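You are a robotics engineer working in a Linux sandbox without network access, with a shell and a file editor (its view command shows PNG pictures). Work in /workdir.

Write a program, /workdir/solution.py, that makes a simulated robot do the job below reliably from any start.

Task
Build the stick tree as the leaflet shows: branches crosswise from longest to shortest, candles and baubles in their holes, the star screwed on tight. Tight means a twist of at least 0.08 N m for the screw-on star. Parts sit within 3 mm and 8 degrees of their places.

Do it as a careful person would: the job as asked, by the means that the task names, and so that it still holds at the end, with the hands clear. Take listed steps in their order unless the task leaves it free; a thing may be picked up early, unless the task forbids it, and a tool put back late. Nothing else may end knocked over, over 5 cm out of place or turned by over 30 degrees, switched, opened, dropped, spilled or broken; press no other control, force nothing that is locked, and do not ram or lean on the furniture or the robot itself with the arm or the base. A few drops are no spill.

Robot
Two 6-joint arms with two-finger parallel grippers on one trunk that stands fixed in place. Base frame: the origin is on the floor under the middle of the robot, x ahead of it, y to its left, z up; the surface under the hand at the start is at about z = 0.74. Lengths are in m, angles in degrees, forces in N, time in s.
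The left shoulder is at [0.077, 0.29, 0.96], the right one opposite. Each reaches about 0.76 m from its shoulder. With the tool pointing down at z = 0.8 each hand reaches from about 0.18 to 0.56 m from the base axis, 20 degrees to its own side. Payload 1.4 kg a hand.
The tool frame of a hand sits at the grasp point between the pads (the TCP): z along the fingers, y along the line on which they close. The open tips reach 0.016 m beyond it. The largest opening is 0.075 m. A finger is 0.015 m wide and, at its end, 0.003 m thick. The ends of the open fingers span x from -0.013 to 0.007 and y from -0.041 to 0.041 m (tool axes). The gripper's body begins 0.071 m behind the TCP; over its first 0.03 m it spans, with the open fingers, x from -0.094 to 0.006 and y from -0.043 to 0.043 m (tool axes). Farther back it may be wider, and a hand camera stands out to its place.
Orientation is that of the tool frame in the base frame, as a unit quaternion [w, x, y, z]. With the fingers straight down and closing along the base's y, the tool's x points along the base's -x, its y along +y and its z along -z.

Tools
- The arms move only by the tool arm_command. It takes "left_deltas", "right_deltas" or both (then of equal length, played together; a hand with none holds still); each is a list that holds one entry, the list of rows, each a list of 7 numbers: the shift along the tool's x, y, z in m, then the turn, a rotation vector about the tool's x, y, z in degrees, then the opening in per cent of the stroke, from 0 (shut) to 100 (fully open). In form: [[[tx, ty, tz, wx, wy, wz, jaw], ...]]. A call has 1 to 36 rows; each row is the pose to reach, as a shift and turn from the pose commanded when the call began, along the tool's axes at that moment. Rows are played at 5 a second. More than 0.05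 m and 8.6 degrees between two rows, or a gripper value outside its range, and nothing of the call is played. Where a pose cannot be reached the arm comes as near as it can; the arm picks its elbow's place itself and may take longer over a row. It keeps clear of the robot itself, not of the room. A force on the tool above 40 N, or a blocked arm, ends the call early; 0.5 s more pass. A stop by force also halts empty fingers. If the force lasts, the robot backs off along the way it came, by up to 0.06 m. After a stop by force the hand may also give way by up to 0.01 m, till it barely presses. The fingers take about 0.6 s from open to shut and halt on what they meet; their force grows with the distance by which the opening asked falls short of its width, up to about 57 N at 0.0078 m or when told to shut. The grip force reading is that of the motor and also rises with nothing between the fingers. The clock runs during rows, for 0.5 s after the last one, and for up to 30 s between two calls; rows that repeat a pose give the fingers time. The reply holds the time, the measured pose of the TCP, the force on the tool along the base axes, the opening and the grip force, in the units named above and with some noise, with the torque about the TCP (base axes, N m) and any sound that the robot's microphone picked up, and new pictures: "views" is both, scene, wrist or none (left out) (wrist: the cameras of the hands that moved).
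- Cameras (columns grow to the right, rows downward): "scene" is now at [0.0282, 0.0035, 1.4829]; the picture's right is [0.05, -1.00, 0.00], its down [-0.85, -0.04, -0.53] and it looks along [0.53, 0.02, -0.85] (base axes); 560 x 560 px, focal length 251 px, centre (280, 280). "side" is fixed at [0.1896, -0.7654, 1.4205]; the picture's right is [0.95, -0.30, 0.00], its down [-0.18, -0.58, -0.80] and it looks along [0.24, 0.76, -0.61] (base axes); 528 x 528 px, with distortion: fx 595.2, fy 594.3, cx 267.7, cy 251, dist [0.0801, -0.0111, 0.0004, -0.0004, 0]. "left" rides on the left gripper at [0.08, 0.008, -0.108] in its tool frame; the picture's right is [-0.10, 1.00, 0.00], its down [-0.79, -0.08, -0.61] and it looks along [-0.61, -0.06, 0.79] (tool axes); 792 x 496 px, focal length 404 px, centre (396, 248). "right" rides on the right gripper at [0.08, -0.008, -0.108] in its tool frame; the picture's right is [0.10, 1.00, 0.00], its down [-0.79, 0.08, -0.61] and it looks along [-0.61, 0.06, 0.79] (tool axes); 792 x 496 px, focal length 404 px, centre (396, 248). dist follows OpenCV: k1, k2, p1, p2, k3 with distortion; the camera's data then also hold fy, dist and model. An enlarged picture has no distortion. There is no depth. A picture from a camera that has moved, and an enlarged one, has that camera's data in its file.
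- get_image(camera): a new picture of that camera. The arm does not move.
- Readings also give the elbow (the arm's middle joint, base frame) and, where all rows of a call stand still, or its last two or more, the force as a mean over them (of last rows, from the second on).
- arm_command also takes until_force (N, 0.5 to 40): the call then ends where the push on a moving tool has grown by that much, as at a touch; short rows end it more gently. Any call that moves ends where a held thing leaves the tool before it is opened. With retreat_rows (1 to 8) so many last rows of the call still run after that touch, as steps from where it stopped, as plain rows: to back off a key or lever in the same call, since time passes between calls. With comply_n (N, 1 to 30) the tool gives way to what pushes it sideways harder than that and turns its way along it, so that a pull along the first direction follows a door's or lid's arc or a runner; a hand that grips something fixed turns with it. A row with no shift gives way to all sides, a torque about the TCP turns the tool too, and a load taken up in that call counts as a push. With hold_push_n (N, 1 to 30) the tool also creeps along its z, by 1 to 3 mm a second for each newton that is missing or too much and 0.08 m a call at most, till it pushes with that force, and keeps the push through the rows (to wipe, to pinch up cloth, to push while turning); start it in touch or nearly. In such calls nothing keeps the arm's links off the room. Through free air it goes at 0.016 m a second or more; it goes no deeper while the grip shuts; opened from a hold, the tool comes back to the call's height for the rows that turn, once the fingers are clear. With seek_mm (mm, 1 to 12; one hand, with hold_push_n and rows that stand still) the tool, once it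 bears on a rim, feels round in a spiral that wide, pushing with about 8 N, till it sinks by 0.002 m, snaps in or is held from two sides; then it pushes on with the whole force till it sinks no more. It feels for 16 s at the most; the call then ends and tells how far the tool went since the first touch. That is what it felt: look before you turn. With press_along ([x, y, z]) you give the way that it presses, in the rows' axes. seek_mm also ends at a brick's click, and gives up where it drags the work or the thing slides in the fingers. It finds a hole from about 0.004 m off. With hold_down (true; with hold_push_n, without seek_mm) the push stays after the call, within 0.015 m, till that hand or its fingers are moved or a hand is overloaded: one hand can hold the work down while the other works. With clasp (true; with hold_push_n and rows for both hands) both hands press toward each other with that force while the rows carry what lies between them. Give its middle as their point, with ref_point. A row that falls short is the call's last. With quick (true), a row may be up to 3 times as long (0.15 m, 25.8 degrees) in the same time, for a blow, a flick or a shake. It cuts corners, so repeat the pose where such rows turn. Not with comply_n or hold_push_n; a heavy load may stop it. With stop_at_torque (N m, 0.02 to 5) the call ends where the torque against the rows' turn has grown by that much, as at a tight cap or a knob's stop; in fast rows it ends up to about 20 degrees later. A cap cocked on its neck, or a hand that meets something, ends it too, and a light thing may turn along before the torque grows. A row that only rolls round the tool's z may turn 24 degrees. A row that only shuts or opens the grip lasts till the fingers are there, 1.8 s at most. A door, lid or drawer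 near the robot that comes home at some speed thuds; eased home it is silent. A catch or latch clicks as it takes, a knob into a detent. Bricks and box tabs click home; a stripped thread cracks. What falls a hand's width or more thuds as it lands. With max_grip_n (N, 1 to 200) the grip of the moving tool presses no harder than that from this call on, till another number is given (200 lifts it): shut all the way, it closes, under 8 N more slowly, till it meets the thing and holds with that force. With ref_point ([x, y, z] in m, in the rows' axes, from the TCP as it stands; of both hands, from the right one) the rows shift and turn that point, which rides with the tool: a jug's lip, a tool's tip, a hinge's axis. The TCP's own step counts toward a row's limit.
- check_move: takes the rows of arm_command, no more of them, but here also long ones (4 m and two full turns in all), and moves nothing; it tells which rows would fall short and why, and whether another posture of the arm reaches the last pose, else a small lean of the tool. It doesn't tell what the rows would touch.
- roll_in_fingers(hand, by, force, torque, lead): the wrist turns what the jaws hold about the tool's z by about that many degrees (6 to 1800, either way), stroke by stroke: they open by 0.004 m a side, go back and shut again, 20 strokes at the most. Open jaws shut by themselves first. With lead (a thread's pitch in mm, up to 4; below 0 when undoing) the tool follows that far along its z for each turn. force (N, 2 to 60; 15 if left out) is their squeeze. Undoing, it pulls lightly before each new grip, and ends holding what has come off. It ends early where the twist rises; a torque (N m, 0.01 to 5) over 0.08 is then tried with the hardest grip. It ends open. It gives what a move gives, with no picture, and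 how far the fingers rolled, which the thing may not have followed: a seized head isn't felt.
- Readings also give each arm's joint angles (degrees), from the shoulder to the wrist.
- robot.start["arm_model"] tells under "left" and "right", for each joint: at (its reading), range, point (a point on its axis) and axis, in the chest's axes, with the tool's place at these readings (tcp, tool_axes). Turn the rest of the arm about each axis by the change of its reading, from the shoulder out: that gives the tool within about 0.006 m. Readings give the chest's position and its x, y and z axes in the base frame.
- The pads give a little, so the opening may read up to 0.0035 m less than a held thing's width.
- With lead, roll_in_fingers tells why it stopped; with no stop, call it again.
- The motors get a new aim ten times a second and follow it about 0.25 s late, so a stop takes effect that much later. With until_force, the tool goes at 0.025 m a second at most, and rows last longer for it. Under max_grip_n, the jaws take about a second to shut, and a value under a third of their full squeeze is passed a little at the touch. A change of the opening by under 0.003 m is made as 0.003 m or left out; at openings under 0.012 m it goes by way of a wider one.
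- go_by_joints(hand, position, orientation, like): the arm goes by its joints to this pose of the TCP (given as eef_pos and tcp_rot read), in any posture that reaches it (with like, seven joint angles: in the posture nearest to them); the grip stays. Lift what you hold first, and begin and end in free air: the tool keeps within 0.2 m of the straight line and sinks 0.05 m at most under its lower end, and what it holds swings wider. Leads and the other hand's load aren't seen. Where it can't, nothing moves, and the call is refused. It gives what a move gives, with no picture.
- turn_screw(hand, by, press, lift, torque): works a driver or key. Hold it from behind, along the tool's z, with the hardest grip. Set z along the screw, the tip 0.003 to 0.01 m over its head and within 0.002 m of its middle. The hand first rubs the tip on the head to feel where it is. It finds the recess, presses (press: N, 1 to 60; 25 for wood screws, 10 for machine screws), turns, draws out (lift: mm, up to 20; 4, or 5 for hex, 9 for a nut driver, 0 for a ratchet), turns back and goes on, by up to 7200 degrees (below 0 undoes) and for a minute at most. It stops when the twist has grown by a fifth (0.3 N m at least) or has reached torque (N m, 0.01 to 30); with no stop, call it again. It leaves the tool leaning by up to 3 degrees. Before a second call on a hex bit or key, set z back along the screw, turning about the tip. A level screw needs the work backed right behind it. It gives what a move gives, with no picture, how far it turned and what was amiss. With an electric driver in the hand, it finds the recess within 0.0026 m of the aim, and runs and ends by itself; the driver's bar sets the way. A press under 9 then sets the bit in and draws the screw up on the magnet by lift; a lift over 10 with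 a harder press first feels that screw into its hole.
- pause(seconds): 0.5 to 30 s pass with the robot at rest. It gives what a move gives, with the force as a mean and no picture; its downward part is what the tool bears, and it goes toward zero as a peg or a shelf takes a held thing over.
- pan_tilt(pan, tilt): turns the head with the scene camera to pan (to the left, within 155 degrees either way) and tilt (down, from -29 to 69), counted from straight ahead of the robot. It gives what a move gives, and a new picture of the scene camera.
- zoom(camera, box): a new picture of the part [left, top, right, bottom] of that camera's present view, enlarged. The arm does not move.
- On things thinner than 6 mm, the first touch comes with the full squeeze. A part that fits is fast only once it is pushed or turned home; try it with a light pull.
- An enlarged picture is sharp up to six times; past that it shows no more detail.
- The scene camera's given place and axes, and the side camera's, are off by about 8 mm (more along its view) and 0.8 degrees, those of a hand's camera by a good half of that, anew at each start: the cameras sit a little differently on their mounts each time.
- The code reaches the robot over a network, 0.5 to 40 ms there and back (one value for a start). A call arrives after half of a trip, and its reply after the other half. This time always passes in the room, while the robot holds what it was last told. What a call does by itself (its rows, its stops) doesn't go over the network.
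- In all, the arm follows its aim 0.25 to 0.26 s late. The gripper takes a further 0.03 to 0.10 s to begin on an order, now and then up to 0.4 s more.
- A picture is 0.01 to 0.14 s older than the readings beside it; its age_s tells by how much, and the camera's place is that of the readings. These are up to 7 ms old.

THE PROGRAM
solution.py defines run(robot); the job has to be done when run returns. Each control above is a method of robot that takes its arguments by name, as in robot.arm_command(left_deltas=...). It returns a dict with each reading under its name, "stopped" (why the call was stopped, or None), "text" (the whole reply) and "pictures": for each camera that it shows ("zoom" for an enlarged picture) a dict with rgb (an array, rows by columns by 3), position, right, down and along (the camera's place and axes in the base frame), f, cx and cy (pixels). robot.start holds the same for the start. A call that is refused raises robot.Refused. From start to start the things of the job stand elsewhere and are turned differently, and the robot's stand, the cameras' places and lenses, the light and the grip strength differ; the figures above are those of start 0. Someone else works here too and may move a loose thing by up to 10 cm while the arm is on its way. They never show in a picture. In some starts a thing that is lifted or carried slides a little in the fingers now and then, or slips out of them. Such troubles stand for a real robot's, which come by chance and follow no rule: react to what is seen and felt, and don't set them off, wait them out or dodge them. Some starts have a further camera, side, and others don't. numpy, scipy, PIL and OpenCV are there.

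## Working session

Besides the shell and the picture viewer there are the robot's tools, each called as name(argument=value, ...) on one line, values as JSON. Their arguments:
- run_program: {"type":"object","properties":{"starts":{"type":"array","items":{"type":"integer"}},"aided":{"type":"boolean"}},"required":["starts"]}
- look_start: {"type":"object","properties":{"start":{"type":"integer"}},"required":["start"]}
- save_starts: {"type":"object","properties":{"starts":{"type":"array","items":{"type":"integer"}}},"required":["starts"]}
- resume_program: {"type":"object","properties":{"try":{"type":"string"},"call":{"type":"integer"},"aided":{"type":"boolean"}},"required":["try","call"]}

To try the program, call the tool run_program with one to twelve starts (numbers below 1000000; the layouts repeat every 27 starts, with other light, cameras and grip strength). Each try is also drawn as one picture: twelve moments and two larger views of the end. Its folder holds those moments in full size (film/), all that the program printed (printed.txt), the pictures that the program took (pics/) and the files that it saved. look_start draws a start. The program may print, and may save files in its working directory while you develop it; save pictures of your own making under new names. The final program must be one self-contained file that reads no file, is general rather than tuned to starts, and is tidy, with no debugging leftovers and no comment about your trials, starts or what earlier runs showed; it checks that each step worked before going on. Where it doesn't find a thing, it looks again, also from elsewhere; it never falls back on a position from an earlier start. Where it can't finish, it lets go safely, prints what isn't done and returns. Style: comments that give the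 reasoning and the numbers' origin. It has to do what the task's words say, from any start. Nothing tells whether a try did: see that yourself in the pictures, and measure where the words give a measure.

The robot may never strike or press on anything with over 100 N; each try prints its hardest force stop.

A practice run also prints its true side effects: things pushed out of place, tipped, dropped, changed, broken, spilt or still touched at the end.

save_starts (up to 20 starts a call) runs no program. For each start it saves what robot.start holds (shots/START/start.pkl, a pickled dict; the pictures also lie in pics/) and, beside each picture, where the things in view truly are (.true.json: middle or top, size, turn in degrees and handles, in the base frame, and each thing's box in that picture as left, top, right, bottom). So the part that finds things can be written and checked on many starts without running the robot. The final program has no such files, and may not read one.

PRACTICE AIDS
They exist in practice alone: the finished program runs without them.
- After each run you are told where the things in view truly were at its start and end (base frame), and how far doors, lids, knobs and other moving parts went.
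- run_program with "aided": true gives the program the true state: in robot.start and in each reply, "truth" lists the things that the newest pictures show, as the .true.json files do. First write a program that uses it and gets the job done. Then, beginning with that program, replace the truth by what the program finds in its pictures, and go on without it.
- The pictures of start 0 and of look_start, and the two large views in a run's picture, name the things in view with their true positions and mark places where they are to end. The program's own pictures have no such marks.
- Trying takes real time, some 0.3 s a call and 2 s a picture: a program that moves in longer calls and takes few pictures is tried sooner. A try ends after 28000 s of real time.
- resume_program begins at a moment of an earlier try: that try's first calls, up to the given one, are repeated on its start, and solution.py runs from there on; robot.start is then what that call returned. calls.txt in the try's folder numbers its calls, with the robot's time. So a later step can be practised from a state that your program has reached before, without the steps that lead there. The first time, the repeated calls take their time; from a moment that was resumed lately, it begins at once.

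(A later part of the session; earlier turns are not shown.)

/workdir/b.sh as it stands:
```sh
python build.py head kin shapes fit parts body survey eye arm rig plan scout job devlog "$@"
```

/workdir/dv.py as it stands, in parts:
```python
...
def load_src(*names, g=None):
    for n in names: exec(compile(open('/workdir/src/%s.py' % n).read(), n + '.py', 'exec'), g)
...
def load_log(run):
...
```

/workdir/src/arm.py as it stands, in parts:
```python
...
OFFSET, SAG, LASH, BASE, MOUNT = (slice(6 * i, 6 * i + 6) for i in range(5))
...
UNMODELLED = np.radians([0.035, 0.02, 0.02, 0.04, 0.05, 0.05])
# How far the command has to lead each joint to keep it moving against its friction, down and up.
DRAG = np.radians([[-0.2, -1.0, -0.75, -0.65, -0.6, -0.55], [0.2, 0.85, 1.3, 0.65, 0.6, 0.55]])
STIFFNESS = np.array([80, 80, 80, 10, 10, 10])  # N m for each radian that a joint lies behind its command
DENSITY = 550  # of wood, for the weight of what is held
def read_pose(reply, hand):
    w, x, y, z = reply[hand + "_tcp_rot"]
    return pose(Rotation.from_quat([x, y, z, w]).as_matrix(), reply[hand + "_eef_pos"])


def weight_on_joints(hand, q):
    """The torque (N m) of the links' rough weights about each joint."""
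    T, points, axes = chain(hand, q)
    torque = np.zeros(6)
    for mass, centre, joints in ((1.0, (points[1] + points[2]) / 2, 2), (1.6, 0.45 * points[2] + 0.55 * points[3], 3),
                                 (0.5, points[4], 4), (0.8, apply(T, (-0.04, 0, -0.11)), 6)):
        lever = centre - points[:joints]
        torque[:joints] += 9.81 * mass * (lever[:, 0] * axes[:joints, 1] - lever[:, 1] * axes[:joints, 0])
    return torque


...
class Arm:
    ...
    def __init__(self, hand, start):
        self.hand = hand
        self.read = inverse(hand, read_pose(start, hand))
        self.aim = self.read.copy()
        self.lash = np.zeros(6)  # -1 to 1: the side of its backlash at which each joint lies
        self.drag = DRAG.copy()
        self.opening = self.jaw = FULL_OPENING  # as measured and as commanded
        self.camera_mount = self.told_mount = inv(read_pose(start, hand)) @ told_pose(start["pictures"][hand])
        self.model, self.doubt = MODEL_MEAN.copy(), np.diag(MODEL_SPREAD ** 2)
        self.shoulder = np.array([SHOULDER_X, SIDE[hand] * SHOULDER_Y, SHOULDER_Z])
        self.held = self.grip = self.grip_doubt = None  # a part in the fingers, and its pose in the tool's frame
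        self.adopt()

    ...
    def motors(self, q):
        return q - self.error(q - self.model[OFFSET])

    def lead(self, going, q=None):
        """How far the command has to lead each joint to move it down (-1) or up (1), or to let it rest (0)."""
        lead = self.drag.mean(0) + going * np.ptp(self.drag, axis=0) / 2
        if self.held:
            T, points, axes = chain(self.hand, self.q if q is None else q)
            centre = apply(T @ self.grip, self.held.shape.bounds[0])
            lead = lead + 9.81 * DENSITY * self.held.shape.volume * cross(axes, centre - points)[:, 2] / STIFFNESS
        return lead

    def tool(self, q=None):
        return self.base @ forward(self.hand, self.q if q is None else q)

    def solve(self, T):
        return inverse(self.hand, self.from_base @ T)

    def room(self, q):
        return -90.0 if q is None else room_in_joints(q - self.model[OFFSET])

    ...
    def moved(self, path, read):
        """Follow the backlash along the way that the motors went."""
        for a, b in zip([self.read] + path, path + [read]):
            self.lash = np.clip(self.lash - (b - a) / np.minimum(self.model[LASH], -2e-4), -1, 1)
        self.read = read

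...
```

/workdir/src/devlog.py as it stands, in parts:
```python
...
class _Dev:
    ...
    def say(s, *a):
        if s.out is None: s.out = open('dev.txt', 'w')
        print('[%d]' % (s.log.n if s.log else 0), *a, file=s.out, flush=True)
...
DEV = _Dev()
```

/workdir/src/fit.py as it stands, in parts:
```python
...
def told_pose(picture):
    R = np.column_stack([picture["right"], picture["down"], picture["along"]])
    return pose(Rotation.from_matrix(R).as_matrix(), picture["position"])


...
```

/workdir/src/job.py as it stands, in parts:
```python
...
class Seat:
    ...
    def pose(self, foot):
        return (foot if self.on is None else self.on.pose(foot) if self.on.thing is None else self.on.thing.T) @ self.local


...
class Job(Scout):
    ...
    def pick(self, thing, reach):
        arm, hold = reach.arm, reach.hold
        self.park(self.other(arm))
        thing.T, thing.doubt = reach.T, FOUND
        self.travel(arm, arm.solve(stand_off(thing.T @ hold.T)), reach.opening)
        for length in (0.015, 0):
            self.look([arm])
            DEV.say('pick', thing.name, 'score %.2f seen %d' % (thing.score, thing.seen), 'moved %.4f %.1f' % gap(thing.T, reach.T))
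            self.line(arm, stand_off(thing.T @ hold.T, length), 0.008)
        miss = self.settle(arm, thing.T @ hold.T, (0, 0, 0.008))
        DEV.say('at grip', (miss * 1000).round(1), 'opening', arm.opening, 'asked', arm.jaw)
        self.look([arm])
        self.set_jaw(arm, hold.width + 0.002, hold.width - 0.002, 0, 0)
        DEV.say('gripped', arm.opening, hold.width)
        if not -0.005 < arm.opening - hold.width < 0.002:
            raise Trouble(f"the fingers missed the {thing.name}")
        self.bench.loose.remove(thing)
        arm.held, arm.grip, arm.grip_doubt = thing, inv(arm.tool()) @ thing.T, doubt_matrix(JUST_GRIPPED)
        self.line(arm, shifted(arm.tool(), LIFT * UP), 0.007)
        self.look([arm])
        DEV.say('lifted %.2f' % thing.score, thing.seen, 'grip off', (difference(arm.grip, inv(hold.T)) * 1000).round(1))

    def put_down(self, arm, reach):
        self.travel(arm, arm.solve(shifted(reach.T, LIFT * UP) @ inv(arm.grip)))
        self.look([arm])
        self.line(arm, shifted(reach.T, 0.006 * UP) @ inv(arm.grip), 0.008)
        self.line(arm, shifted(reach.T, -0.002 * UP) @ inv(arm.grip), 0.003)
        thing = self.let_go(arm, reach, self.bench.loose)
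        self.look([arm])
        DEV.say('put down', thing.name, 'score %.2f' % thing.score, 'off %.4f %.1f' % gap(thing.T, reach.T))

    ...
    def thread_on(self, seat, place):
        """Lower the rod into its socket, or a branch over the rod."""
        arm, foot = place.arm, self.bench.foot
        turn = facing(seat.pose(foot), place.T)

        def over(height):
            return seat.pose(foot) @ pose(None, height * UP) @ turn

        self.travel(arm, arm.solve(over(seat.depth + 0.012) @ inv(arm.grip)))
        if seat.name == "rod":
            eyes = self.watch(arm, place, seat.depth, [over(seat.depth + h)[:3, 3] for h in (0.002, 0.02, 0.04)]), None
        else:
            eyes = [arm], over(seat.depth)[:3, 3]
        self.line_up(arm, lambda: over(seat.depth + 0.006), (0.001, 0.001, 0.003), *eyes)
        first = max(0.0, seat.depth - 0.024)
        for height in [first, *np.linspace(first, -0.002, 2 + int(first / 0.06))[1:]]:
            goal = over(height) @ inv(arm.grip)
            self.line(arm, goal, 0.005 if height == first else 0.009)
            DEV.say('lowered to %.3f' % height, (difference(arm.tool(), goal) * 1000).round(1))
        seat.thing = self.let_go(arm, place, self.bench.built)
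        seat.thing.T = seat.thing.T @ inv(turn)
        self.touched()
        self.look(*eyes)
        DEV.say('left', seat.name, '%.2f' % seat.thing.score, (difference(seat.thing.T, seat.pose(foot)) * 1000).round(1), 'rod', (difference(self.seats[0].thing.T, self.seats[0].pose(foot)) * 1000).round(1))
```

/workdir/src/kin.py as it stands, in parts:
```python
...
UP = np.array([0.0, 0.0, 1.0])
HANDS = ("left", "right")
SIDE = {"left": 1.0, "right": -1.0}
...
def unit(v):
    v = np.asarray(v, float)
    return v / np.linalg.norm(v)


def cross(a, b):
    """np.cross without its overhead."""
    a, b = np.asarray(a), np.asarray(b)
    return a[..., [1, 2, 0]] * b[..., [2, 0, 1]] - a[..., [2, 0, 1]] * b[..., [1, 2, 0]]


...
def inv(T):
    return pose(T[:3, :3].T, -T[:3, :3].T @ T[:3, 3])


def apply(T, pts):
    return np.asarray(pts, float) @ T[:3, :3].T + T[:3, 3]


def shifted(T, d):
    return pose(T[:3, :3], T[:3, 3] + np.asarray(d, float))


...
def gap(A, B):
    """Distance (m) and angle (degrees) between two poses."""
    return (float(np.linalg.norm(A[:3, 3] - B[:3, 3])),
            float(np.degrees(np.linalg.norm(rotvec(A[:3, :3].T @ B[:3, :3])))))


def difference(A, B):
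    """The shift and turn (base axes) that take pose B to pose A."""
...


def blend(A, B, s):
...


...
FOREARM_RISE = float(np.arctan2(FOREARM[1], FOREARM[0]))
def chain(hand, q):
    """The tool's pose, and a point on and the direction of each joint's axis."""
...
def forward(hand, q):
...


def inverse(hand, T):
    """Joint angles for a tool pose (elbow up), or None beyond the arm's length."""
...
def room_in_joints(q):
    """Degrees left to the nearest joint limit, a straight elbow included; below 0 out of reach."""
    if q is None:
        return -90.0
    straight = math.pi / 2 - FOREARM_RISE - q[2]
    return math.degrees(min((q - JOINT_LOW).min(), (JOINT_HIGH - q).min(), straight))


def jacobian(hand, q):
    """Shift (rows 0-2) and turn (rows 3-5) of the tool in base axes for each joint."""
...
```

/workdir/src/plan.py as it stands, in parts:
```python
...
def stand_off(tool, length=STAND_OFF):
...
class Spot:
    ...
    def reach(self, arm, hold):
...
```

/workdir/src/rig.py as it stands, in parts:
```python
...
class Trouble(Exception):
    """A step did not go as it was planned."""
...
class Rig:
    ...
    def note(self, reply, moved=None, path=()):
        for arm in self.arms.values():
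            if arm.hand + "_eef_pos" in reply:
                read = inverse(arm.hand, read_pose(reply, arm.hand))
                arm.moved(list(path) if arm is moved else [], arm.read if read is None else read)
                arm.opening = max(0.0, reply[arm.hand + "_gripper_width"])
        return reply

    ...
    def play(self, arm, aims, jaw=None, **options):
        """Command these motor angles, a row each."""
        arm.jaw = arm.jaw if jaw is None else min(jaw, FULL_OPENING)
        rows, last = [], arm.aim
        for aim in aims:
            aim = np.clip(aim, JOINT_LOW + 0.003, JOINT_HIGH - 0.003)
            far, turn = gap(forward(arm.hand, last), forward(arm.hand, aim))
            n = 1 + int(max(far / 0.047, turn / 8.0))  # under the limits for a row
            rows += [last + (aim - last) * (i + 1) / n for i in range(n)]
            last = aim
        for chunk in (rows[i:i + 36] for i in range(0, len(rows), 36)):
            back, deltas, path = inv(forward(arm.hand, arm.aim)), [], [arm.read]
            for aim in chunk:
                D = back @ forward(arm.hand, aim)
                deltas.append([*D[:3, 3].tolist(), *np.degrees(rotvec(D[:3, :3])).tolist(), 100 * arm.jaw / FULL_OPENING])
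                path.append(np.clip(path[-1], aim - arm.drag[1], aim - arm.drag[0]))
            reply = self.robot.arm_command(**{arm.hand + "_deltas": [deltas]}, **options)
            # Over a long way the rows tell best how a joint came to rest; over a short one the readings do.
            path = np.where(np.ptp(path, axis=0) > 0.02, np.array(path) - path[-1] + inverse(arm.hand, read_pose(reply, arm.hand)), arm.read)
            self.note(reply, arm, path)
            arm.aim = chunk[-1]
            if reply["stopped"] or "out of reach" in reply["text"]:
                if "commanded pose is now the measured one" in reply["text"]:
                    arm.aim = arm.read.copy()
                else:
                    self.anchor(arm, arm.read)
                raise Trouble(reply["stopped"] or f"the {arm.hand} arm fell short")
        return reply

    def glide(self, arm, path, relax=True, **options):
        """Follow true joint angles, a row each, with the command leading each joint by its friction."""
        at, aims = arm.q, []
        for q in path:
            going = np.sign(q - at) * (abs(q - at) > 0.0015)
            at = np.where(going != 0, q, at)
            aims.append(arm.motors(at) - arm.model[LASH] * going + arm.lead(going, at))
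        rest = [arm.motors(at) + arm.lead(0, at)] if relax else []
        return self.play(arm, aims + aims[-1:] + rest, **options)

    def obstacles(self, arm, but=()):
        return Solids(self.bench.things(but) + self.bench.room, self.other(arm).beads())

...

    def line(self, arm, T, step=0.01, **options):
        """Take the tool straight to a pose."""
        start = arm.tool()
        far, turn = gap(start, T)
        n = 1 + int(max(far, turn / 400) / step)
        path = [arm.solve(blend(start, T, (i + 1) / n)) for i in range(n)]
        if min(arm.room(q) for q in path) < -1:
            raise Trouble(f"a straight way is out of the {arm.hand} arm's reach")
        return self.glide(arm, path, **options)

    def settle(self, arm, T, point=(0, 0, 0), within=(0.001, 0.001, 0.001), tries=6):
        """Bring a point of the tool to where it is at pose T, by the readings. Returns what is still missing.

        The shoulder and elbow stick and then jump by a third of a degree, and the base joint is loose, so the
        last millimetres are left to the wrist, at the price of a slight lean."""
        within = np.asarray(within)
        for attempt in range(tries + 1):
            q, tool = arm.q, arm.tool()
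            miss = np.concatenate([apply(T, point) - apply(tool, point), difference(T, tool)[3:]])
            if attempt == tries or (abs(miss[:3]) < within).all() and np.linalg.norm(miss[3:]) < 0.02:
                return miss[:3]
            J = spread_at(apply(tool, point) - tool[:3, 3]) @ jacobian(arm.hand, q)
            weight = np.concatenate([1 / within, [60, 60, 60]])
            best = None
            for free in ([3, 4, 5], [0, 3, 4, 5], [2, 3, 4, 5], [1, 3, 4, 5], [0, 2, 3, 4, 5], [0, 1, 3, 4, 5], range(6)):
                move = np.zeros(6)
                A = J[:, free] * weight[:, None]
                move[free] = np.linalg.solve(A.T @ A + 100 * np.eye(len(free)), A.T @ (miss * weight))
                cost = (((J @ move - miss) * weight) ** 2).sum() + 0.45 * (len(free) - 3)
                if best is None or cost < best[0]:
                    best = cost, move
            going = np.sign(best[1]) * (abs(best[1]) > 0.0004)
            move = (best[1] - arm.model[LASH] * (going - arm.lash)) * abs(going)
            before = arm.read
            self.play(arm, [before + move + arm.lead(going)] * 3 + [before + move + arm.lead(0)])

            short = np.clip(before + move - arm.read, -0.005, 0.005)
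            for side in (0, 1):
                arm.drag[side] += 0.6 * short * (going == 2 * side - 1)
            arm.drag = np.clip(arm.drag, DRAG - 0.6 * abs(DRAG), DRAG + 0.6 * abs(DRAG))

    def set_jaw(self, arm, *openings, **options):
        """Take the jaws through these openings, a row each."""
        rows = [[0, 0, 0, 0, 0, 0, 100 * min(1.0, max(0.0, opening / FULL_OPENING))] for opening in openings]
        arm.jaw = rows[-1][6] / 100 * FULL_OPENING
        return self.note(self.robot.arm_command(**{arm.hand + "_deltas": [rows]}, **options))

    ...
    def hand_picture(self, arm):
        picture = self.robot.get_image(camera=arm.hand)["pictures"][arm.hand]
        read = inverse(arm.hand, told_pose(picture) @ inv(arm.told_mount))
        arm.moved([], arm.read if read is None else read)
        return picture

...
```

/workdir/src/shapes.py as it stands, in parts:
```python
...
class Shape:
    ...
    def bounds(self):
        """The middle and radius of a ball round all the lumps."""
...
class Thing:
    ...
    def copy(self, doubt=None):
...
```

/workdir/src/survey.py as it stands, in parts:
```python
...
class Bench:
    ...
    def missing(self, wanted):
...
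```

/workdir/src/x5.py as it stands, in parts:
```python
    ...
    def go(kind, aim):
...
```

```bash
cd /workdir
python - <<'EOF'
import re
s=open('/workdir/src/kin.py').read()
s=s.replace('''    """Degrees left to the nearest joint limit, a straight elbow included; below 0 out of reach."""
    if q is None:
        return -90.0
    straight = math.pi / 2 - FOREARM_RISE - q[2]
''','''    """Degrees left to the nearest joint limit; below 0 out of reach. Within 12 degrees of straight the
    elbow has only 3 mm of reach in hand, so that counts as its limit."""
    if q is None:
        return -90.0
    straight = math.radians(78) - FOREARM_RISE - q[2]
''')
open('/workdir/src/kin.py','w').write(s)

s=open('/workdir/src/arm.py').read()
s=s.replace('''# How far the command has to lead each joint to keep it moving against its friction, down and up.
DRAG = np.radians([[-0.2, -1.0, -0.75, -0.65, -0.6, -0.55], [0.2, 0.85, 1.3, 0.65, 0.6, 0.55]])
''','''# A joint comes to rest behind its command. The terms of that lag, in degrees, with their mean and spread before
# the first move: friction, more friction for each N m of weight, a bias, more bias for each N m, and what
# holds only near the present posture, on the way up and on the way down.
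LAG_MEAN = np.radians([0.33, 0.8, 0.8, 0.7, 0.62, 0.6, 0, 0.04, 0.04, 0.2, 0.2, 0.1,
                       0, -0.3, 0.1, 0, 0, 0, 0, 0.03, 0, 0, 0, 0] + 12 * [0])
LAG_SPREAD = np.radians([0.1, 0.2, 0.2, 0.2, 0.2, 0.2, 0.001, 0.03, 0.03, 0.2, 0.2, 0.2,
                         0.03, 0.2, 0.2, 0.1, 0.1, 0.1, 0.001, 0.04, 0.04, 0.2, 0.2, 0.2] + 2 * [0.05, 0.12, 0.12, 0.1, 0.1, 0.1])
NEARBY = slice(24, 36)
SCATTER = np.array([0.0007] * 3 + [0.0014] * 3)  # m and radians by which the same command lands differently each time
''')
s=s.replace('''def weight_on_joints(hand, q):''','''def nearest_angles(hand, T, q):
    """Joint angles that suit both a pose, read to 0.05 mm and 0.04 degrees, and angles read to 0.03 degrees."""
    weight = np.array([10, 10, 10, 0.7, 0.7, 0.7])
    A = jacobian(hand, q) * weight[:, None]
    return q + np.linalg.solve(A.T @ A + np.eye(6), A.T @ (weight * difference(T, forward(hand, q))))


def read_angles(reply, hand):
    a = reply[hand + "_joint angles"]  # of seven joints; the third is not there
    q = (-SIDE[hand] * a[0], a[1], 90 - a[3], a[4] - 90, SIDE[hand] * (a[5] - 90), SIDE[hand] * a[6])
    return nearest_angles(hand, read_pose(reply, hand), np.radians(q))


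def weight_on_joints(hand, q):''')
s=s.replace("self.read = inverse(hand, read_pose(start, hand))","self.read = read_angles(start, hand)")
s=s.replace("        self.drag = DRAG.copy()\n","        self.lag, self.lag_doubt = LAG_MEAN.copy(), np.diag(LAG_SPREAD ** 2)\n")
a=s.index("    def lead(self"); b=s.index("    def tool(self")
s=s[:a]+'''    def lag_terms(self, going, q):
        weight = weight_on_joints(self.hand, q)
        return np.hstack([np.diag(term * np.ones(6)) for term in (going, going * abs(weight), 1, weight, going > 0, going < 0)])

    def lead(self, going, q):
        """How far the command has to lead each joint to move it down (-1) or up (1), or to let it rest (0)."""
        lead = self.lag_terms(going, q) @ self.lag
        if self.held:
            T, points, axes = chain(self.hand, q)
            centre = apply(T @ self.grip, self.held.shape.bounds[0])
            lead += 9.81 * DENSITY * self.held.shape.volume * cross(axes, centre - points)[:, 2] / STIFFNESS
        return lead

    def scatter(self, q):
        """The covariance with which the joints' commands land."""
        spread = np.linalg.pinv(jacobian(self.hand, q), 0.01) * SCATTER
        return spread @ spread.T + np.radians(0.05) ** 2 * np.eye(6)

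    def learn_lag(self, going, way):
        """A Kalman step from where the joints came to rest after a way through free air, `way` radians long."""
        keep = np.ones(len(self.lag))
        keep[NEARBY] = math.exp(-way)
        self.lag *= keep
        self.lag_doubt = np.outer(keep, keep) * self.lag_doubt + np.diag((1 - keep ** 2) * LAG_SPREAD ** 2)
        q, moving = self.q, going != 0
        H = self.lag_terms(going, q)[moving]
        news = (self.aim - self.read - self.lead(going, q))[moving]
        spread = H @ self.lag_doubt @ H.T + self.scatter(q)[np.ix_(moving, moving)]
        if news @ np.linalg.solve(spread, news) < 40:  # else the hand has met something
            gain = self.lag_doubt @ H.T @ np.linalg.inv(spread)
            self.lag, self.lag_doubt = self.lag + gain @ news, self.lag_doubt - gain @ H @ self.lag_doubt

'''+s[b:]
open('/workdir/src/arm.py','w').write(s)

s=open('/workdir/src/rig.py').read()
s=s.replace('''                read = inverse(arm.hand, read_pose(reply, arm.hand))
                arm.moved(list(path) if arm is moved else [], arm.read if read is None else read)
''','''                arm.moved(list(path) if arm is moved else [], read_angles(reply, arm.hand))
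''')
s=s.replace('''            back, deltas, path = inv(forward(arm.hand, arm.aim)), [], [arm.read]
''','''            back, deltas, path = inv(forward(arm.hand, arm.aim)), [], [arm.read]
            down, up = (arm.lead(going, chunk[-1]) for going in (-1, 1))
''')
s=s.replace("aim - arm.drag[1], aim - arm.drag[0]","aim - up, aim - down")
s=s.replace("np.array(path) - path[-1] + inverse(arm.hand, read_pose(reply, arm.hand))","np.array(path) - path[-1] + read_angles(reply, arm.hand)")
a=s.index("    def glide(self"); b=s.index("    def obstacles(self")
s=s[:a]+'''    def glide(self, arm, path, free=True, **options):
        """Follow true joint angles, a row each, with the command leading each joint by its lag. The wrist is slow
        and needs two more rows at the end. A move that is `free` of all touch shows how large the lags are."""
        start = turning = arm.q
        going, aims = np.zeros(6), []
        for q in path:
            way = np.sign(q - turning) * (abs(q - turning) > 0.002)
            going = np.where(way != 0, way, going)
            turning = np.where((q - turning) * going > 0, q, turning)
            aims.append(arm.motors(q) - arm.model[LASH] * np.where(going != 0, going, arm.lash) + arm.lead(going, q))
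        reply = self.play(arm, aims + 2 * aims[-1:], **options)
        if free:
            # A joint that had hardly any way to go at the end may not have moved at all.
            run_up = ((path[-1] - np.array([start] + path)) * going).max(0)
            going = going * (run_up > 1.5 * np.sqrt(np.diag(arm.scatter(arm.q))))
            DEV.log.note('lag', hand=arm.hand, going=going, q=arm.q, lag=arm.aim - arm.read, told=arm.lead(going, arm.q), way=abs(arm.q - start).max(), last=path[-1] - ([start] + path)[-2], held=arm.held and arm.held.name, load=arm.lead(going, arm.q) - arm.lag_terms(going, arm.q) @ arm.lag)
            arm.learn_lag(going, abs(arm.q - start).max())
        return reply

'''+s[b:]
a=s.index("    def line(self"); b=s.index("    def set_jaw(self")
s=s[:a]+'''    def line(self, arm, T, step=0.01, **options):
        """Take the tool straight to a pose."""
        start = arm.tool()
        far, turn = gap(start, T)
        n = 1 + int(max(far, turn / 400) / step)
        path = [arm.solve(blend(start, T, (i + 1) / n)) for i in range(n)]
        if min(arm.room(q) for q in path) < -1:
            raise Trouble(f"a straight way is out of the {arm.hand} arm's reach")
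        return self.glide(arm, path, **options)

    def run_up(self, arm, q, away=UP):
        """A small step back from joint angles q, toward `away`, from which every joint has a way to go.

        Each command lands with a scatter that the joints share. It cancels at the tool only if all of them
        move; with one of them stuck, the others put the tool some millimetres off."""
        J = jacobian(arm.hand, q)
        steps = np.random.default_rng(0).normal(size=(3000, 6)) * (1, 1, 1, 2, 2, 2) + (*away, 0, 0, 0)
        backs = steps @ np.linalg.pinv(J, 0.01).T
        backs *= (1.8 * np.sqrt(np.diag(arm.scatter(q))) / abs(backs)).max(1, keepdims=True)
        steps = backs @ J.T
        along = np.maximum(steps[:, :3] @ away, 0.001)
        aside = np.linalg.norm(steps[:, :3] - along[:, None] * away, axis=1)
        return backs[np.argmin(aside + 0.25 * along + 0.05 * np.linalg.norm(steps[:, 3:], axis=1))]

    def settle(self, arm, T, point=(0, 0, 0), within=(0.001, 0.001, 0.001), tries=6, away=UP):
        """Bring a point of the tool to where it is at pose T, by the readings, in as many short run-ups as
        it takes. Returns what is still missing."""
        q = arm.solve(T)
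        if arm.room(q) < -1:
            raise Trouble(f"a pose is out of the {arm.hand} arm's reach")
        back = q + self.run_up(arm, q, away)
        for attempt in range(tries + 1):
            miss = apply(T, point) - apply(arm.tool(), point)
            DEV.say('   settle', (miss * 1000).round(1), 'back', (difference(arm.tool(back), T)[:3] * 1000).round(1) if not attempt else '')
            if attempt == tries or (abs(miss) < within).all() and gap(T, arm.tool())[1] < 1.2:
                return miss
            self.glide(arm, [back, back, q])

'''+s[b:]
s=s.replace('''        read = inverse(arm.hand, told_pose(picture) @ inv(arm.told_mount))
        arm.moved([], arm.read if read is None else read)
''','''        arm.moved([], nearest_angles(arm.hand, told_pose(picture) @ inv(arm.told_mount), arm.read))
''')
open('/workdir/src/rig.py','w').write(s)

s=open('/workdir/src/job.py').read()
s=s.replace('''        for length in (0.015, 0):
''','''        for length in (0.018, 0.005):
''').replace("self.line(arm, stand_off(thing.T @ hold.T, length), 0.008)\n        miss = self.settle(arm, thing.T @ hold.T, (0, 0, 0.008))","self.line(arm, stand_off(thing.T @ hold.T, length), 0.008)\n        miss = self.settle(arm, thing.T @ hold.T, (0, 0, 0.008), away=unit(UP - (thing.T @ hold.T)[:3, 2]))")
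s=s.replace("self.line(arm, goal, 0.005 if height == first else 0.009)","self.line(arm, goal, 0.005 if height == first else 0.009, free=False)")
s=s.replace("self.line(arm, shifted(reach.T, -0.002 * UP) @ inv(arm.grip), 0.003)","self.line(arm, shifted(reach.T, -0.002 * UP) @ inv(arm.grip), 0.003, free=False)")
open('/workdir/src/job.py','w').write(s)
EOF
cat > t27.py <<'EOF'
from dv import *
load_src('head','kin','shapes','fit','parts','body','survey','arm',g=globals())
for run in ('010_start0','010_start18','007_start9'):
    E=[];P=[]
    for e in load_log(run):
        r=e[3]
        for h in HANDS:
            if h+'_eef_pos' in r:
                q=read_angles(r,h); q0=inverse(h,read_pose(r,h))
                if q0 is not None: E.append(np.degrees(q-q0)); P.append(difference(forward(h,q),read_pose(r,h))*1000)
    print(np.mean(E,0),np.std(E,0),np.abs(E).max(0),np.std(P,0))
EOF
python t27.py; sh b.sh x4
```

```text
[-0.0024 -0.0156 -0.0062  0.0003  0.0022  0.0163] [0.0184 0.0506 0.0756 0.1068 0.0404 0.0619] [0.0899 0.1708 0.291  0.4511 0.133  0.3005] [0.02   0.0187 0.0175 0.6563 0.8129 0.6691]
[ 0.0005 -0.0168 -0.0219 -0.0256 -0.0039 -0.012 ] [0.0175 0.0498 0.0695 0.0655 0.0344 0.0434] [0.0323 0.137  0.2148 0.1756 0.0731 0.1089] [0.0197 0.0114 0.0272 0.6135 0.7903 0.6035]
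[ 0.0039  0.0011  0.0028  0.0058 -0.0046 -0.004 ] [0.0209 0.0321 0.0456 0.0503 0.042  0.0341] [0.0797 0.091  0.1531 0.1334 0.1901 0.099 ] [0.0191 0.0199 0.0168 0.5654 0.5558 0.6096]
```

run_program(starts=[0,18,4,9], aided=true)

```text
start 0: the program crashed; ended at 288 s after 175 calls; force stops 0; side effects: tree branch3 is still touched; picture: runs/013_start0/film.png
truly, at the start (base frame, m): square trunk rod middle [0.574, 0.075, 0.855], turned -90.0 degrees; tree branch middle [0.449, 0.262, 0.759], turned -90.0 degrees; tree branch middle [0.509, -0.262, 0.759], turned -90.0 degrees; tree branch middle [0.394, -0.296, 0.759], turned 101.0 degrees; tree branch middle [0.505, 0.351, 0.759], turned -88.0 degrees; tree branch middle [0.308, 0.357, 0.759], turned -131.0 degrees; tree branch middle [0.41, -0.091, 0.759], turned 5.0 degrees; tree branch middle [0.3, -0.312, 0.759], turned -50.0 degrees; tree branch middle [0.282, -0.012, 0.759], turned -54.0 degrees; wooden candle middle [0.572, 0.165, 0.783], turned -90.0 degrees; wooden candle middle [0.572, -0.165, 0.783], turned -90.0 degrees; wooden candle middle [0.572, 0.22, 0.783], turned -90.0 degrees; wooden candle middle [0.572, -0.22, 0.783], turned -90.0 degrees; wooden bauble middle [0.593, -0.043, 0.764], turned -40.0 degrees; wooden bauble middle [0.603, -0.222, 0.755], turned 79.0 degrees; wooden bauble middle [0.4, 0.227, 0.764], turned 155.0 degrees
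truly, at the end (base frame, m): square trunk rod middle [0.447, -0.02, 0.875], turned -86.0 degrees; tree branch middle [0.446, -0.018, 0.819], turned -86.0 degrees; tree branch middle [0.446, -0.019, 0.839], turned -176.0 degrees; tree branch middle [0.454, 0.017, 0.924], turned 88.0 degrees; tree branch middle [0.509, 0.353, 0.759], turned -86.0 degrees; tree branch middle [0.308, 0.357, 0.759], turned -131.0 degrees; tree branch middle [0.41, -0.092, 0.759], turned 4.0 degrees; tree branch middle [0.3, -0.312, 0.759], turned -50.0 degrees; tree branch middle [0.282, -0.012, 0.759], turned -54.0 degrees; wooden candle middle [0.572, 0.165, 0.783], turned -90.0 degrees; wooden candle middle [0.572, -0.165, 0.783], turned -90.0 degrees; wooden candle middle [0.572, 0.22, 0.783], turned -90.0 degrees; wooden candle middle [0.572, -0.22, 0.783], turned -90.0 degrees; wooden bauble middle [0.593, -0.043, 0.764], turned -40.0 degrees; wooden bauble middle [0.603, -0.222, 0.755], turned 79.0 degrees; wooden bauble middle [0.471, -0.366, 0.764], turned -106.0 degrees
Traceback (most recent call last):
  File "solution.py", line 2001, in run
    job.thread_on(seat, job.fetch(seat))
                        ~~~~~~~~~^^^^^^
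  File "solution.py", line 1909, in fetch
    self.pick(thing, take)
    ~~~~~~~~~^^^^^^^^^^^^^
  File "solution.py", line 1851, in pick
    raise Trouble(f"the fingers missed the {thing.name}")
<run_path>.Trouble: the fingers missed the branch 4

start 18: the program crashed; ended at 304 s after 197 calls; force stops 0; side effects: none; picture: runs/013_start18/film.png
truly, at the start (base frame, m): square trunk rod middle [0.624, 0.025, 0.855], turned -90.0 degrees; tree branch middle [0.499, 0.212, 0.759], turned -90.0 degrees; tree branch middle [0.559, -0.312, 0.759], turned -90.0 degrees; tree branch middle [0.439, -0.312, 0.759], turned -90.0 degrees; tree branch middle [0.559, 0.212, 0.759], turned -90.0 degrees; tree branch middle [0.36, 0.05, 0.759], turned 131.0 degrees; tree branch middle [0.331, -0.172, 0.759], turned 123.0 degrees; tree branch middle [0.346, -0.295, 0.759], turned 7.0 degrees; tree branch middle [0.388, 0.176, 0.759], turned -57.0 degrees; wooden candle middle [0.622, 0.115, 0.783], turned -90.0 degrees; wooden candle middle [0.622, -0.215, 0.783], turned -90.0 degrees; wooden candle middle [0.622, 0.17, 0.783], turned -90.0 degrees; wooden candle middle [0.622, -0.27, 0.783], turned -90.0 degrees; wooden bauble middle [0.45, 0.085, 0.764], turned -122.0 degrees; wooden bauble middle [0.611, -0.18, 0.764], turned 83.0 degrees; wooden bauble middle [0.418, 0.322, 0.764], turned 50.0 degrees
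truly, at the end (base frame, m): square trunk rod middle [0.507, -0.049, 0.875], turned -91.0 degrees; tree branch middle [0.508, -0.049, 0.819], turned -91.0 degrees; tree branch middle [0.508, -0.049, 0.839], turned -1.0 degrees; tree branch middle [0.507, -0.05, 0.859], turned 88.0 degrees; tree branch middle [0.486, 0.175, 0.759], turned -92.0 degrees; tree branch middle [0.36, 0.05, 0.759], turned 131.0 degrees; tree branch middle [0.331, -0.172, 0.759], turned 123.0 degrees; tree branch middle [0.346, -0.295, 0.759], turned 7.0 degrees; tree branch middle [0.388, 0.176, 0.759], turned -57.0 degrees; wooden candle middle [0.622, 0.115, 0.783], turned -90.0 degrees; wooden candle middle [0.622, -0.215, 0.783], turned -90.0 degrees; wooden candle middle [0.622, 0.17, 0.783], turned -90.0 degrees; wooden candle middle [0.622, -0.27, 0.783], turned -90.0 degrees; wooden bauble middle [0.45, 0.085, 0.764], turned -122.0 degrees; wooden bauble middle [0.611, -0.18, 0.764], turned 83.0 degrees; wooden bauble middle [0.418, 0.322, 0.764], turned 50.0 degrees
Traceback (most recent call last):
  File "solution.py", line 2001, in run
    job.thread_on(seat, job.fetch(seat))
                        ~~~~~~~~~^^^^^^
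  File "solution.py", line 1909, in fetch
    self.pick(thing, take)
    ~~~~~~~~~^^^^^^^^^^^^^
  File "solution.py", line 1851, in pick
    raise Trouble(f"the fingers missed the {thing.name}")
<run_path>.Trouble: the fingers missed the branch 4

start 4: the program crashed; ended at 290 s after 182 calls; force stops 0; side effects: none; picture: runs/013_start4/film.png
truly, at the start (base frame, m): square trunk rod middle [0.574, 0.125, 0.855], turned -90.0 degrees; tree branch middle [0.449, 0.312, 0.759], turned -90.0 degrees; tree branch middle [0.525, -0.16, 0.759], turned 83.0 degrees; tree branch middle [0.433, -0.21, 0.759], turned -107.0 degrees; tree branch middle [0.366, 0.369, 0.759], turned 77.0 degrees; tree branch middle [0.29, 0.124, 0.759], turned -54.0 degrees; tree branch middle [0.313, -0.149, 0.759], turned -88.0 degrees; tree branch middle [0.264, -0.014, 0.755], turned -85.0 degrees; tree branch middle [0.485, 0.138, 0.759], turned -178.0 degrees; wooden candle middle [0.572, 0.215, 0.783], turned -90.0 degrees; wooden candle middle [0.572, -0.115, 0.783], turned -90.0 degrees; wooden candle middle [0.572, 0.27, 0.783], turned -90.0 degrees; wooden candle middle [0.572, -0.17, 0.783], turned -90.0 degrees; wooden bauble middle [0.501, 0.2, 0.764], turned -147.0 degrees; wooden bauble middle [0.604, -0.163, 0.755], turned 72.0 degrees; wooden bauble middle [0.547, 0.167, 0.764], turned -171.0 degrees
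truly, at the end (base frame, m): square trunk rod middle [0.492, 0.071, 0.875], turned -83.0 degrees; tree branch middle [0.493, 0.071, 0.819], turned -85.0 degrees; tree branch middle [0.493, 0.071, 0.839], turned 10.0 degrees; tree branch middle [0.449, 0.053, 0.859], turned -85.0 degrees; tree branch middle [0.389, 0.319, 0.759], turned 62.0 degrees; tree branch middle [0.29, 0.124, 0.759], turned -54.0 degrees; tree branch middle [0.313, -0.149, 0.759], turned -88.0 degrees; tree branch middle [0.264, -0.014, 0.755], turned -85.0 degrees; tree branch middle [0.487, 0.142, 0.759], turned -176.0 degrees; wooden candle middle [0.572, 0.215, 0.783], turned -90.0 degrees; wooden candle middle [0.572, -0.115, 0.783], turned -90.0 degrees; wooden candle middle [0.572, 0.27, 0.783], turned -90.0 degrees; wooden candle middle [0.572, -0.17, 0.783], turned -90.0 degrees; wooden bauble middle [0.501, 0.2, 0.764], turned -147.0 degrees; wooden bauble middle [0.604, -0.163, 0.755], turned 72.0 degrees; wooden bauble middle [0.547, 0.167, 0.764], turned -171.0 degrees
Traceback (most recent call last):
  File "solution.py", line 2001, in run
    job.thread_on(seat, job.fetch(seat))
    ~~~~~~~~~~~~~^^^^^^^^^^^^^^^^^^^^^^^
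  File "solution.py", line 1921, in thread_on
    self.travel(arm, arm.solve(over(seat.depth + 0.012) @ inv(arm.grip)))
    ~~~~~~~~~~~^^^^^^^^^^^^^^^^^^^^^^^^^^^^^^^^^^^^^^^^^^^^^^^^^^^^^^^^^^
  File "solution.py", line 1376, in travel
    self.glide(arm, path, jaw=jaw)
    ~~~~~~~~~~^^^^^^^^^^^^^^^^^^^^
  File "solution.py", line 1345, in glide
    reply = self.play(arm, aims + 2 * aims[-1:], **options)
  File "solution.py", line 1332, in play
    raise Trouble(reply["stopped"] or f"the {arm.hand} arm fell short")
<run_path>.Trouble: stopped in row 6 (left hand): the held thing left the tool; the commanded pose is now the measured one

start 9: the program crashed; ended at 172 s after 104 calls; force stops 0; side effects: tree branch0 is still touched; picture: runs/013_start9/film.png
truly, at the start (base frame, m): square trunk rod middle [0.574, 0.025, 0.855], turned -90.0 degrees; tree branch middle [0.427, 0.317, 0.759], turned 87.0 degrees; tree branch middle [0.515, -0.27, 0.759], turned 94.0 degrees; tree branch middle [0.389, -0.312, 0.759], turned -90.0 degrees; tree branch middle [0.509, 0.212, 0.759], turned -90.0 degrees; tree branch middle [0.303, 0.277, 0.759], turned 84.0 degrees; tree branch middle [0.449, -0.312, 0.759], turned -90.0 degrees; tree branch middle [0.306, -0.32, 0.759], turned -161.0 degrees; tree branch middle [0.308, 0.03, 0.759], turned 59.0 degrees; wooden candle middle [0.572, 0.115, 0.783], turned -90.0 degrees; wooden candle middle [0.572, -0.215, 0.783], turned -90.0 degrees; wooden candle middle [0.572, 0.17, 0.783], turned -90.0 degrees; wooden candle middle [0.572, -0.27, 0.783], turned -90.0 degrees; wooden bauble middle [0.536, -0.091, 0.764], turned 45.0 degrees; wooden bauble middle [0.65, -0.388, 0.748], turned -104.0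 degrees; wooden bauble middle [0.381, 0.255, 0.764], turned -115.0 degrees
truly, at the end (base frame, m): square trunk rod middle [0.478, -0.1, 0.875], turned -90.0 degrees; tree branch middle [0.454, -0.044, 0.89], turned 70.0 degrees; tree branch middle [0.515, -0.271, 0.759], turned 94.0 degrees; tree branch middle [0.389, -0.312, 0.759], turned -90.0 degrees; tree branch middle [0.509, 0.212, 0.759], turned -90.0 degrees; tree branch middle [0.303, 0.277, 0.759], turned 84.0 degrees; tree branch middle [0.449, -0.312, 0.759], turned -90.0 degrees; tree branch middle [0.306, -0.32, 0.759], turned -161.0 degrees; tree branch middle [0.308, 0.03, 0.759], turned 59.0 degrees; wooden candle middle [0.572, 0.115, 0.783], turned -90.0 degrees; wooden candle middle [0.572, -0.215, 0.783], turned -90.0 degrees; wooden candle middle [0.572, 0.17, 0.783], turned -90.0 degrees; wooden candle middle [0.572, -0.27, 0.783], turned -90.0 degrees; wooden bauble middle [0.595, -0.102, 0.757], turned 68.0 degrees; wooden bauble middle [0.65, -0.388, 0.748], turned -104.0 degrees; wooden bauble middle [0.381, 0.255, 0.764], turned -115.0 degrees
Traceback (most recent call last):
  File "solution.py", line 2001, in run
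    job.thread_on(seat, job.fetch(seat))
                        ~~~~~~~~~^^^^^^
  File "solution.py", line 1911, in fetch
    self.shift_aside(things[0], goal)
    ~~~~~~~~~~~~~~~~^^^^^^^^^^^^^^^^^
  File "solution.py", line 1831, in shift_aside
    raise Trouble(f"no way to bring the {thing.name} within reach")
<run_path>.Trouble: no way to bring the branch 2 within reach
```

```bash
cd /workdir && for s in 0 18; do echo == $s; sed -n '/saved rod/,$p' runs/013_start$s/dev.txt | grep -v "saved\|   settle" | cut -c1-150 | tail -n 32; done
```

```text
== 0
[115] at grip [0.3 1.7 0.1] opening 0.036 asked 0.036000000000000004
[117] gripped 0.0269 0.028
[119] lifted 0.99 98 grip off [-1.6 -0.3  1.1  0.4  0.5  3.9]
[121] travel right 36 rows, miss [0.9 1.4 0.2] [-0.09  0.26  0.41 -0.    0.33  0.05] branch 2
[123] line up branch 2 score 0.98 [-0.43 -1.73 -5.97] [-0.1 -0.2 -0. ]
[126] line up branch 2 score 0.99 [ 0.06 -0.02  0.1 ] [-0.2  0.1  0.1]
[127] lowered to 0.128 [ 0.3  0.2  0.9  0.4  0.1 -2.4]
[128] lowered to 0.085 [ 0.6  0.5  0.8 -2.9  1.9 -1.7]
[129] lowered to 0.041 [ 1.2  0.7  2.3 -1.3 -2.  -2.5]
[130] lowered to -0.002 [ 1.1  0.7  2.2  2.8 -5.5 -2.8]
[134] left branch 2 0.99 [-0.2  0.2 -0.4 17.6  4.7 -8.9] rod [  0.1  -0.4   0.3 -15.   -5.6 -28. ]
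[134] fetch branch 3 left cost 4.0 play 0.008 0.008
[135] travel right 18 rows, miss [0.2 0.8 1.3] [ 0.12 -0.17  0.16  0.15  0.12  0.01] None
[136] travel left 29 rows, miss [-6.   4.  -9.4] [-0.24  0.18 -1.27 -0.19 -0.02  0.5 ] None
[137] pick branch 3 score 0.99 seen 77 moved 0.0018 0.4
[139] pick branch 3 score 0.99 seen 82 moved 0.0014 0.6
[141] at grip [-0.8  0.9 -0.9] opening 0.0444 asked 0.044
[143] gripped 0.0269 0.028
[145] lifted 0.97 74 grip off [ 1.8 -0.4  0.2  2.4  0.9  0. ]
[146] travel left 24 rows, miss [-0.1 -0.6  0.5] [-0.15  0.08  0.3   0.15  0.26  0.34] branch 3
[148] line up branch 3 score 0.99 [-1.95  0.1  -6.17] [-0.2 -0.5  0.2]
[154] line up branch 3 score 0.98 [ 0.57  0.46 -1.1 ] [ 0.   0.  -0.1]
[155] lowered to 0.108 [  3.2  -3.8  10.7 -25.5 -33.8  -3.8]
[156] lowered to 0.053 [  7.1 -11.4  33.  -78.6 -61.3 -19.8]
[157] lowered to -0.002 [  4.4  -8.    5.2 -49.6 -24.5 -13.4]
[161] left branch 3 0.22 [  3.7  -8.8   6.9 -52.7 -24.9 -14.4] rod [ -0.9  -0.1   0.5 -11.4 -11.7 -22.2]
[161] fetch branch 4 left cost 3.9 play 0.008 0.008
[163] travel left 19 rows, miss [ 6.5 -5.7 -9.8] [ 0.46 -0.99 -3.28 -6.26 -2.63 -2.33] None
[164] pick branch 4 score 1.00 seen 80 moved 0.0024 0.4
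[166] pick branch 4 score 1.00 seen 67 moved 0.0008 0.3
[173] at grip [-16.5  13.1 -17.3] opening 0.0437 asked 0.044
[175] gripped 0.0 0.028
== 18
[137] lowered to 0.041 [  2.9   2.1   9.3  19.  -25.8  -0.7]
[138] lowered to -0.002 [  5.3   3.   10.2  14.6 -34.4  -4.2]
[142] left branch 2 0.94 [  5.    0.5   0.3   4.8 -24.5 -31.1] rod [ 2.1  0.5  0.1 -2.1 24.7  6.3]
[143] travel right 16 rows, miss [-1.7 -0.  -0. ] [ 0.1  -0.11 -0.23  0.13 -0.13 -0.03] None
[144] pick branch 3 score 1.00 seen 80 moved 0.0006 0.2
[146] pick branch 3 score 1.00 seen 100 moved 0.0005 0.2
[148] at grip [-0.2 -1.  -0.3] opening 0.0444 asked 0.044
[150] gripped 0.027 0.028
[152] lifted 0.99 106 grip off [-0.3  0.1  0.4  1.5 -1.4 -1. ]
[153] travel right 7 rows, miss [-0.6  0.6  0.4] [ 0.11 -0.22 -0.24 -0.14  0.05 -0.09] branch 3
[159] put down branch 3 score 1.00 off 0.0013 0.2
[159] fetch branch 3 right cost 4.6 play 0.008 0.008
[160] travel right 5 rows, miss [-0.9  0.2 -0.5] [ 0.1   0.06 -0.04  0.13  0.05 -0.32] None
[161] pick branch 3 score 1.00 seen 84 moved 0.0007 0.1
[163] pick branch 3 score 0.97 seen 85 moved 0.0009 0.1
[168] at grip [-0.2  0.1 -0.7] opening 0.0442 asked 0.044
[170] gripped 0.0272 0.028
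[172] lifted 0.91 79 grip off [-0.1  0.3  0.1 -0.1  2.6 -6.1]
[173] travel right 22 rows, miss [2.4 1.2 1.1] [ 0.05  0.43  0.96 -0.01  0.03  0.06] branch 3
[175] line up branch 3 score 0.99 [ 0.64 -1.   -2.99] [ 0.1 -0.2 -1.9]
[181] line up branch 3 score 1.00 [0.08 0.69 1.99] [-0.2 -0.3 -0.4]
[182] lowered to 0.108 [ 0.3 -0.7 -0.6 -0.5  3.6  2.4]
[183] lowered to 0.053 [ 0.3 -0.1  1.5  1.   3.7 -1.7]
[184] lowered to -0.002 [ 0.6 -0.4  0.7  2.4 -1.  -2.4]
[188] left branch 3 0.99 [ 0.1 -0.  -0.1  2.3  2.7  7.1] rod [  8.3   0.5   0.4   0.6   1.8 -35.8]
[188] fetch branch 4 left cost 4.8 play 0.004 0.008
[189] travel right 13 rows, miss [ 0.2 -0.3  1.9] [ 0.08 -0.01  0.43  0.31 -0.2  -0.09] None
[190] travel left 13 rows, miss [-0.7 -1.  -0.5] [-0.14 -0.42 -0.91 -0.56  0.11 -0.03] None
[191] pick branch 4 score 0.03 seen 94 moved 0.0000 0.0
[193] pick branch 4 score 0.02 seen 62 moved 0.0000 0.0
[195] at grip [0.1 0.2 0.3] opening 0.036 asked 0.036000000000000004
[197] gripped 0.0 0.028
```

```bash
cd /workdir && for s in 4 9; do echo == $s; sed -n '/saved rod/,$p' runs/013_start$s/dev.txt | grep -v "saved\|   settle" | cut -c1-150 | tail -n 24; done
```

```text
== 4
[134] fetch branch 3 right cost 4.5 play 0.004 0.008
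[135] travel right 21 rows, miss [ 0.1 -0.  -0.3] [ 0.14  0.03  0.06  0.03 -0.31 -0.07] None
[136] pick branch 3 score 1.00 seen 88 moved 0.0011 0.3
[138] pick branch 3 score 0.99 seen 75 moved 0.0012 0.4
[140] at grip [-0.5  0.4  0.2] opening 0.0358 asked 0.036000000000000004
[142] gripped 0.0271 0.028
[144] lifted 0.99 83 grip off [-0.8  0.5 -0.8 -3.9  0.6 -7.2]
[145] travel right 18 rows, miss [1.5 1.9 2.8] [ 0.09  0.07  0.61 -0.19  0.03 -0.06] branch 3
[147] line up branch 3 score 0.99 [-1.63 -1.65 -8.95] [-0.2  0.5 -0.1]
[153] line up branch 3 score 0.99 [-0.34 -1.31 -3.83] [-0.2  0.3 -0.1]
[156] line up branch 3 score 0.99 [ 0.67 -1.08  1.81] [ 0.3 -0.1 -0.2]
[161] line up branch 3 score 0.99 [-0.21 -0.29 -1.65] [-0.   0.3  0.1]
[162] lowered to 0.108 [ 0.6 -1.  -0.7 -1.2  1.6 -2.1]
[163] lowered to 0.053 [ 0.7 -0.  -0.6  1.2 -2.6 -0.4]
[164] lowered to -0.002 [ 0.5  0.6  1.7  6.3 -9.3  0.3]
[168] left branch 3 0.97 [ -0.1   1.5  -0.2  14.8 -16.3   3.4] rod [ -0.4   0.5  -0.  -10.2   4.5  81.8]
[168] fetch branch 4 left cost 3.9 play 0.004 0.008
[169] travel right 16 rows, miss [ 0.4 -0.3  2.2] [-0.11 -0.18  0.4   0.21  0.15  0.06] None
[170] travel left 11 rows, miss [ 0.3 -0.8 -0.7] [ 0.01  0.06 -0.01 -0.25 -0.28 -0.3 ] None
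[171] pick branch 4 score 0.99 seen 85 moved 0.0023 1.0
[173] pick branch 4 score 1.00 seen 71 moved 0.0031 0.9
[177] at grip [ 0.2  0.6 -0.5] opening 0.0362 asked 0.036000000000000004
[179] gripped 0.0271 0.028
[181] lifted 0.93 78 grip off [-3.  -0.4  2.9  0.7 -3.9 -5.5]
== 9
[67] fetch branch 1 left cost 5.2 play 0.004 0.008
[68] travel right 14 rows, miss [-1.8 -0.7  1.4] [-0.26 -0.45 -0.13  0.13  0.01  0.39] None
[69] travel left 19 rows, miss [0.8 1.2 0.2] [ 0.21  0.31  0.54  0.46  0.05 -0.14] None
[70] pick branch 1 score 0.63 seen 81 moved 0.0026 1.0
[72] pick branch 1 score 0.87 seen 103 moved 0.0021 1.6
[77] at grip [-0.7 -0.4 -0.6] opening 0.0364 asked 0.036000000000000004
[79] gripped 0.0274 0.028
[81] lifted 0.97 126 grip off [  0.7   0.2  -1.3 -17.4  -1.6   8.8]
[83] travel left 33 rows, miss [ 0.7 -0.1 -0.2] [ 0.07  0.33  0.5   0.25 -0.1   0.12] branch 1
[85] line up branch 1 score 0.91 [-4.06  3.06 -8.41] [-0.3 -1.3 -1.1]
[91] line up branch 1 score 0.91 [-2.5  -0.81 -0.99] [-0.2 -0.3 -0.7]
[96] line up branch 1 score 0.94 [ 0.34 -0.3  -1.32] [ 0.2  0.1 -0.2]
[97] lowered to 0.148 [ -0.4  -1.9  12.7 -27.4 -20.1  -8.4]
[98] lowered to 0.098 [   7.   -15.1   44.3 -108.1  -67.4  -26.4]
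[99] lowered to 0.048 [  16.4  -29.4   88.4 -209.3 -152.1  -59.2]
[100] lowered to -0.002 [  29.6  -48.1  127.  -315.9 -204.4  -78.3]
[104] left branch 1 0.06 [ -5.2   2.5 -20.6   9.2  33.8  16.7] rod [  1.3  -0.1   0.5  -2.6 -20.7  -5.8]
```

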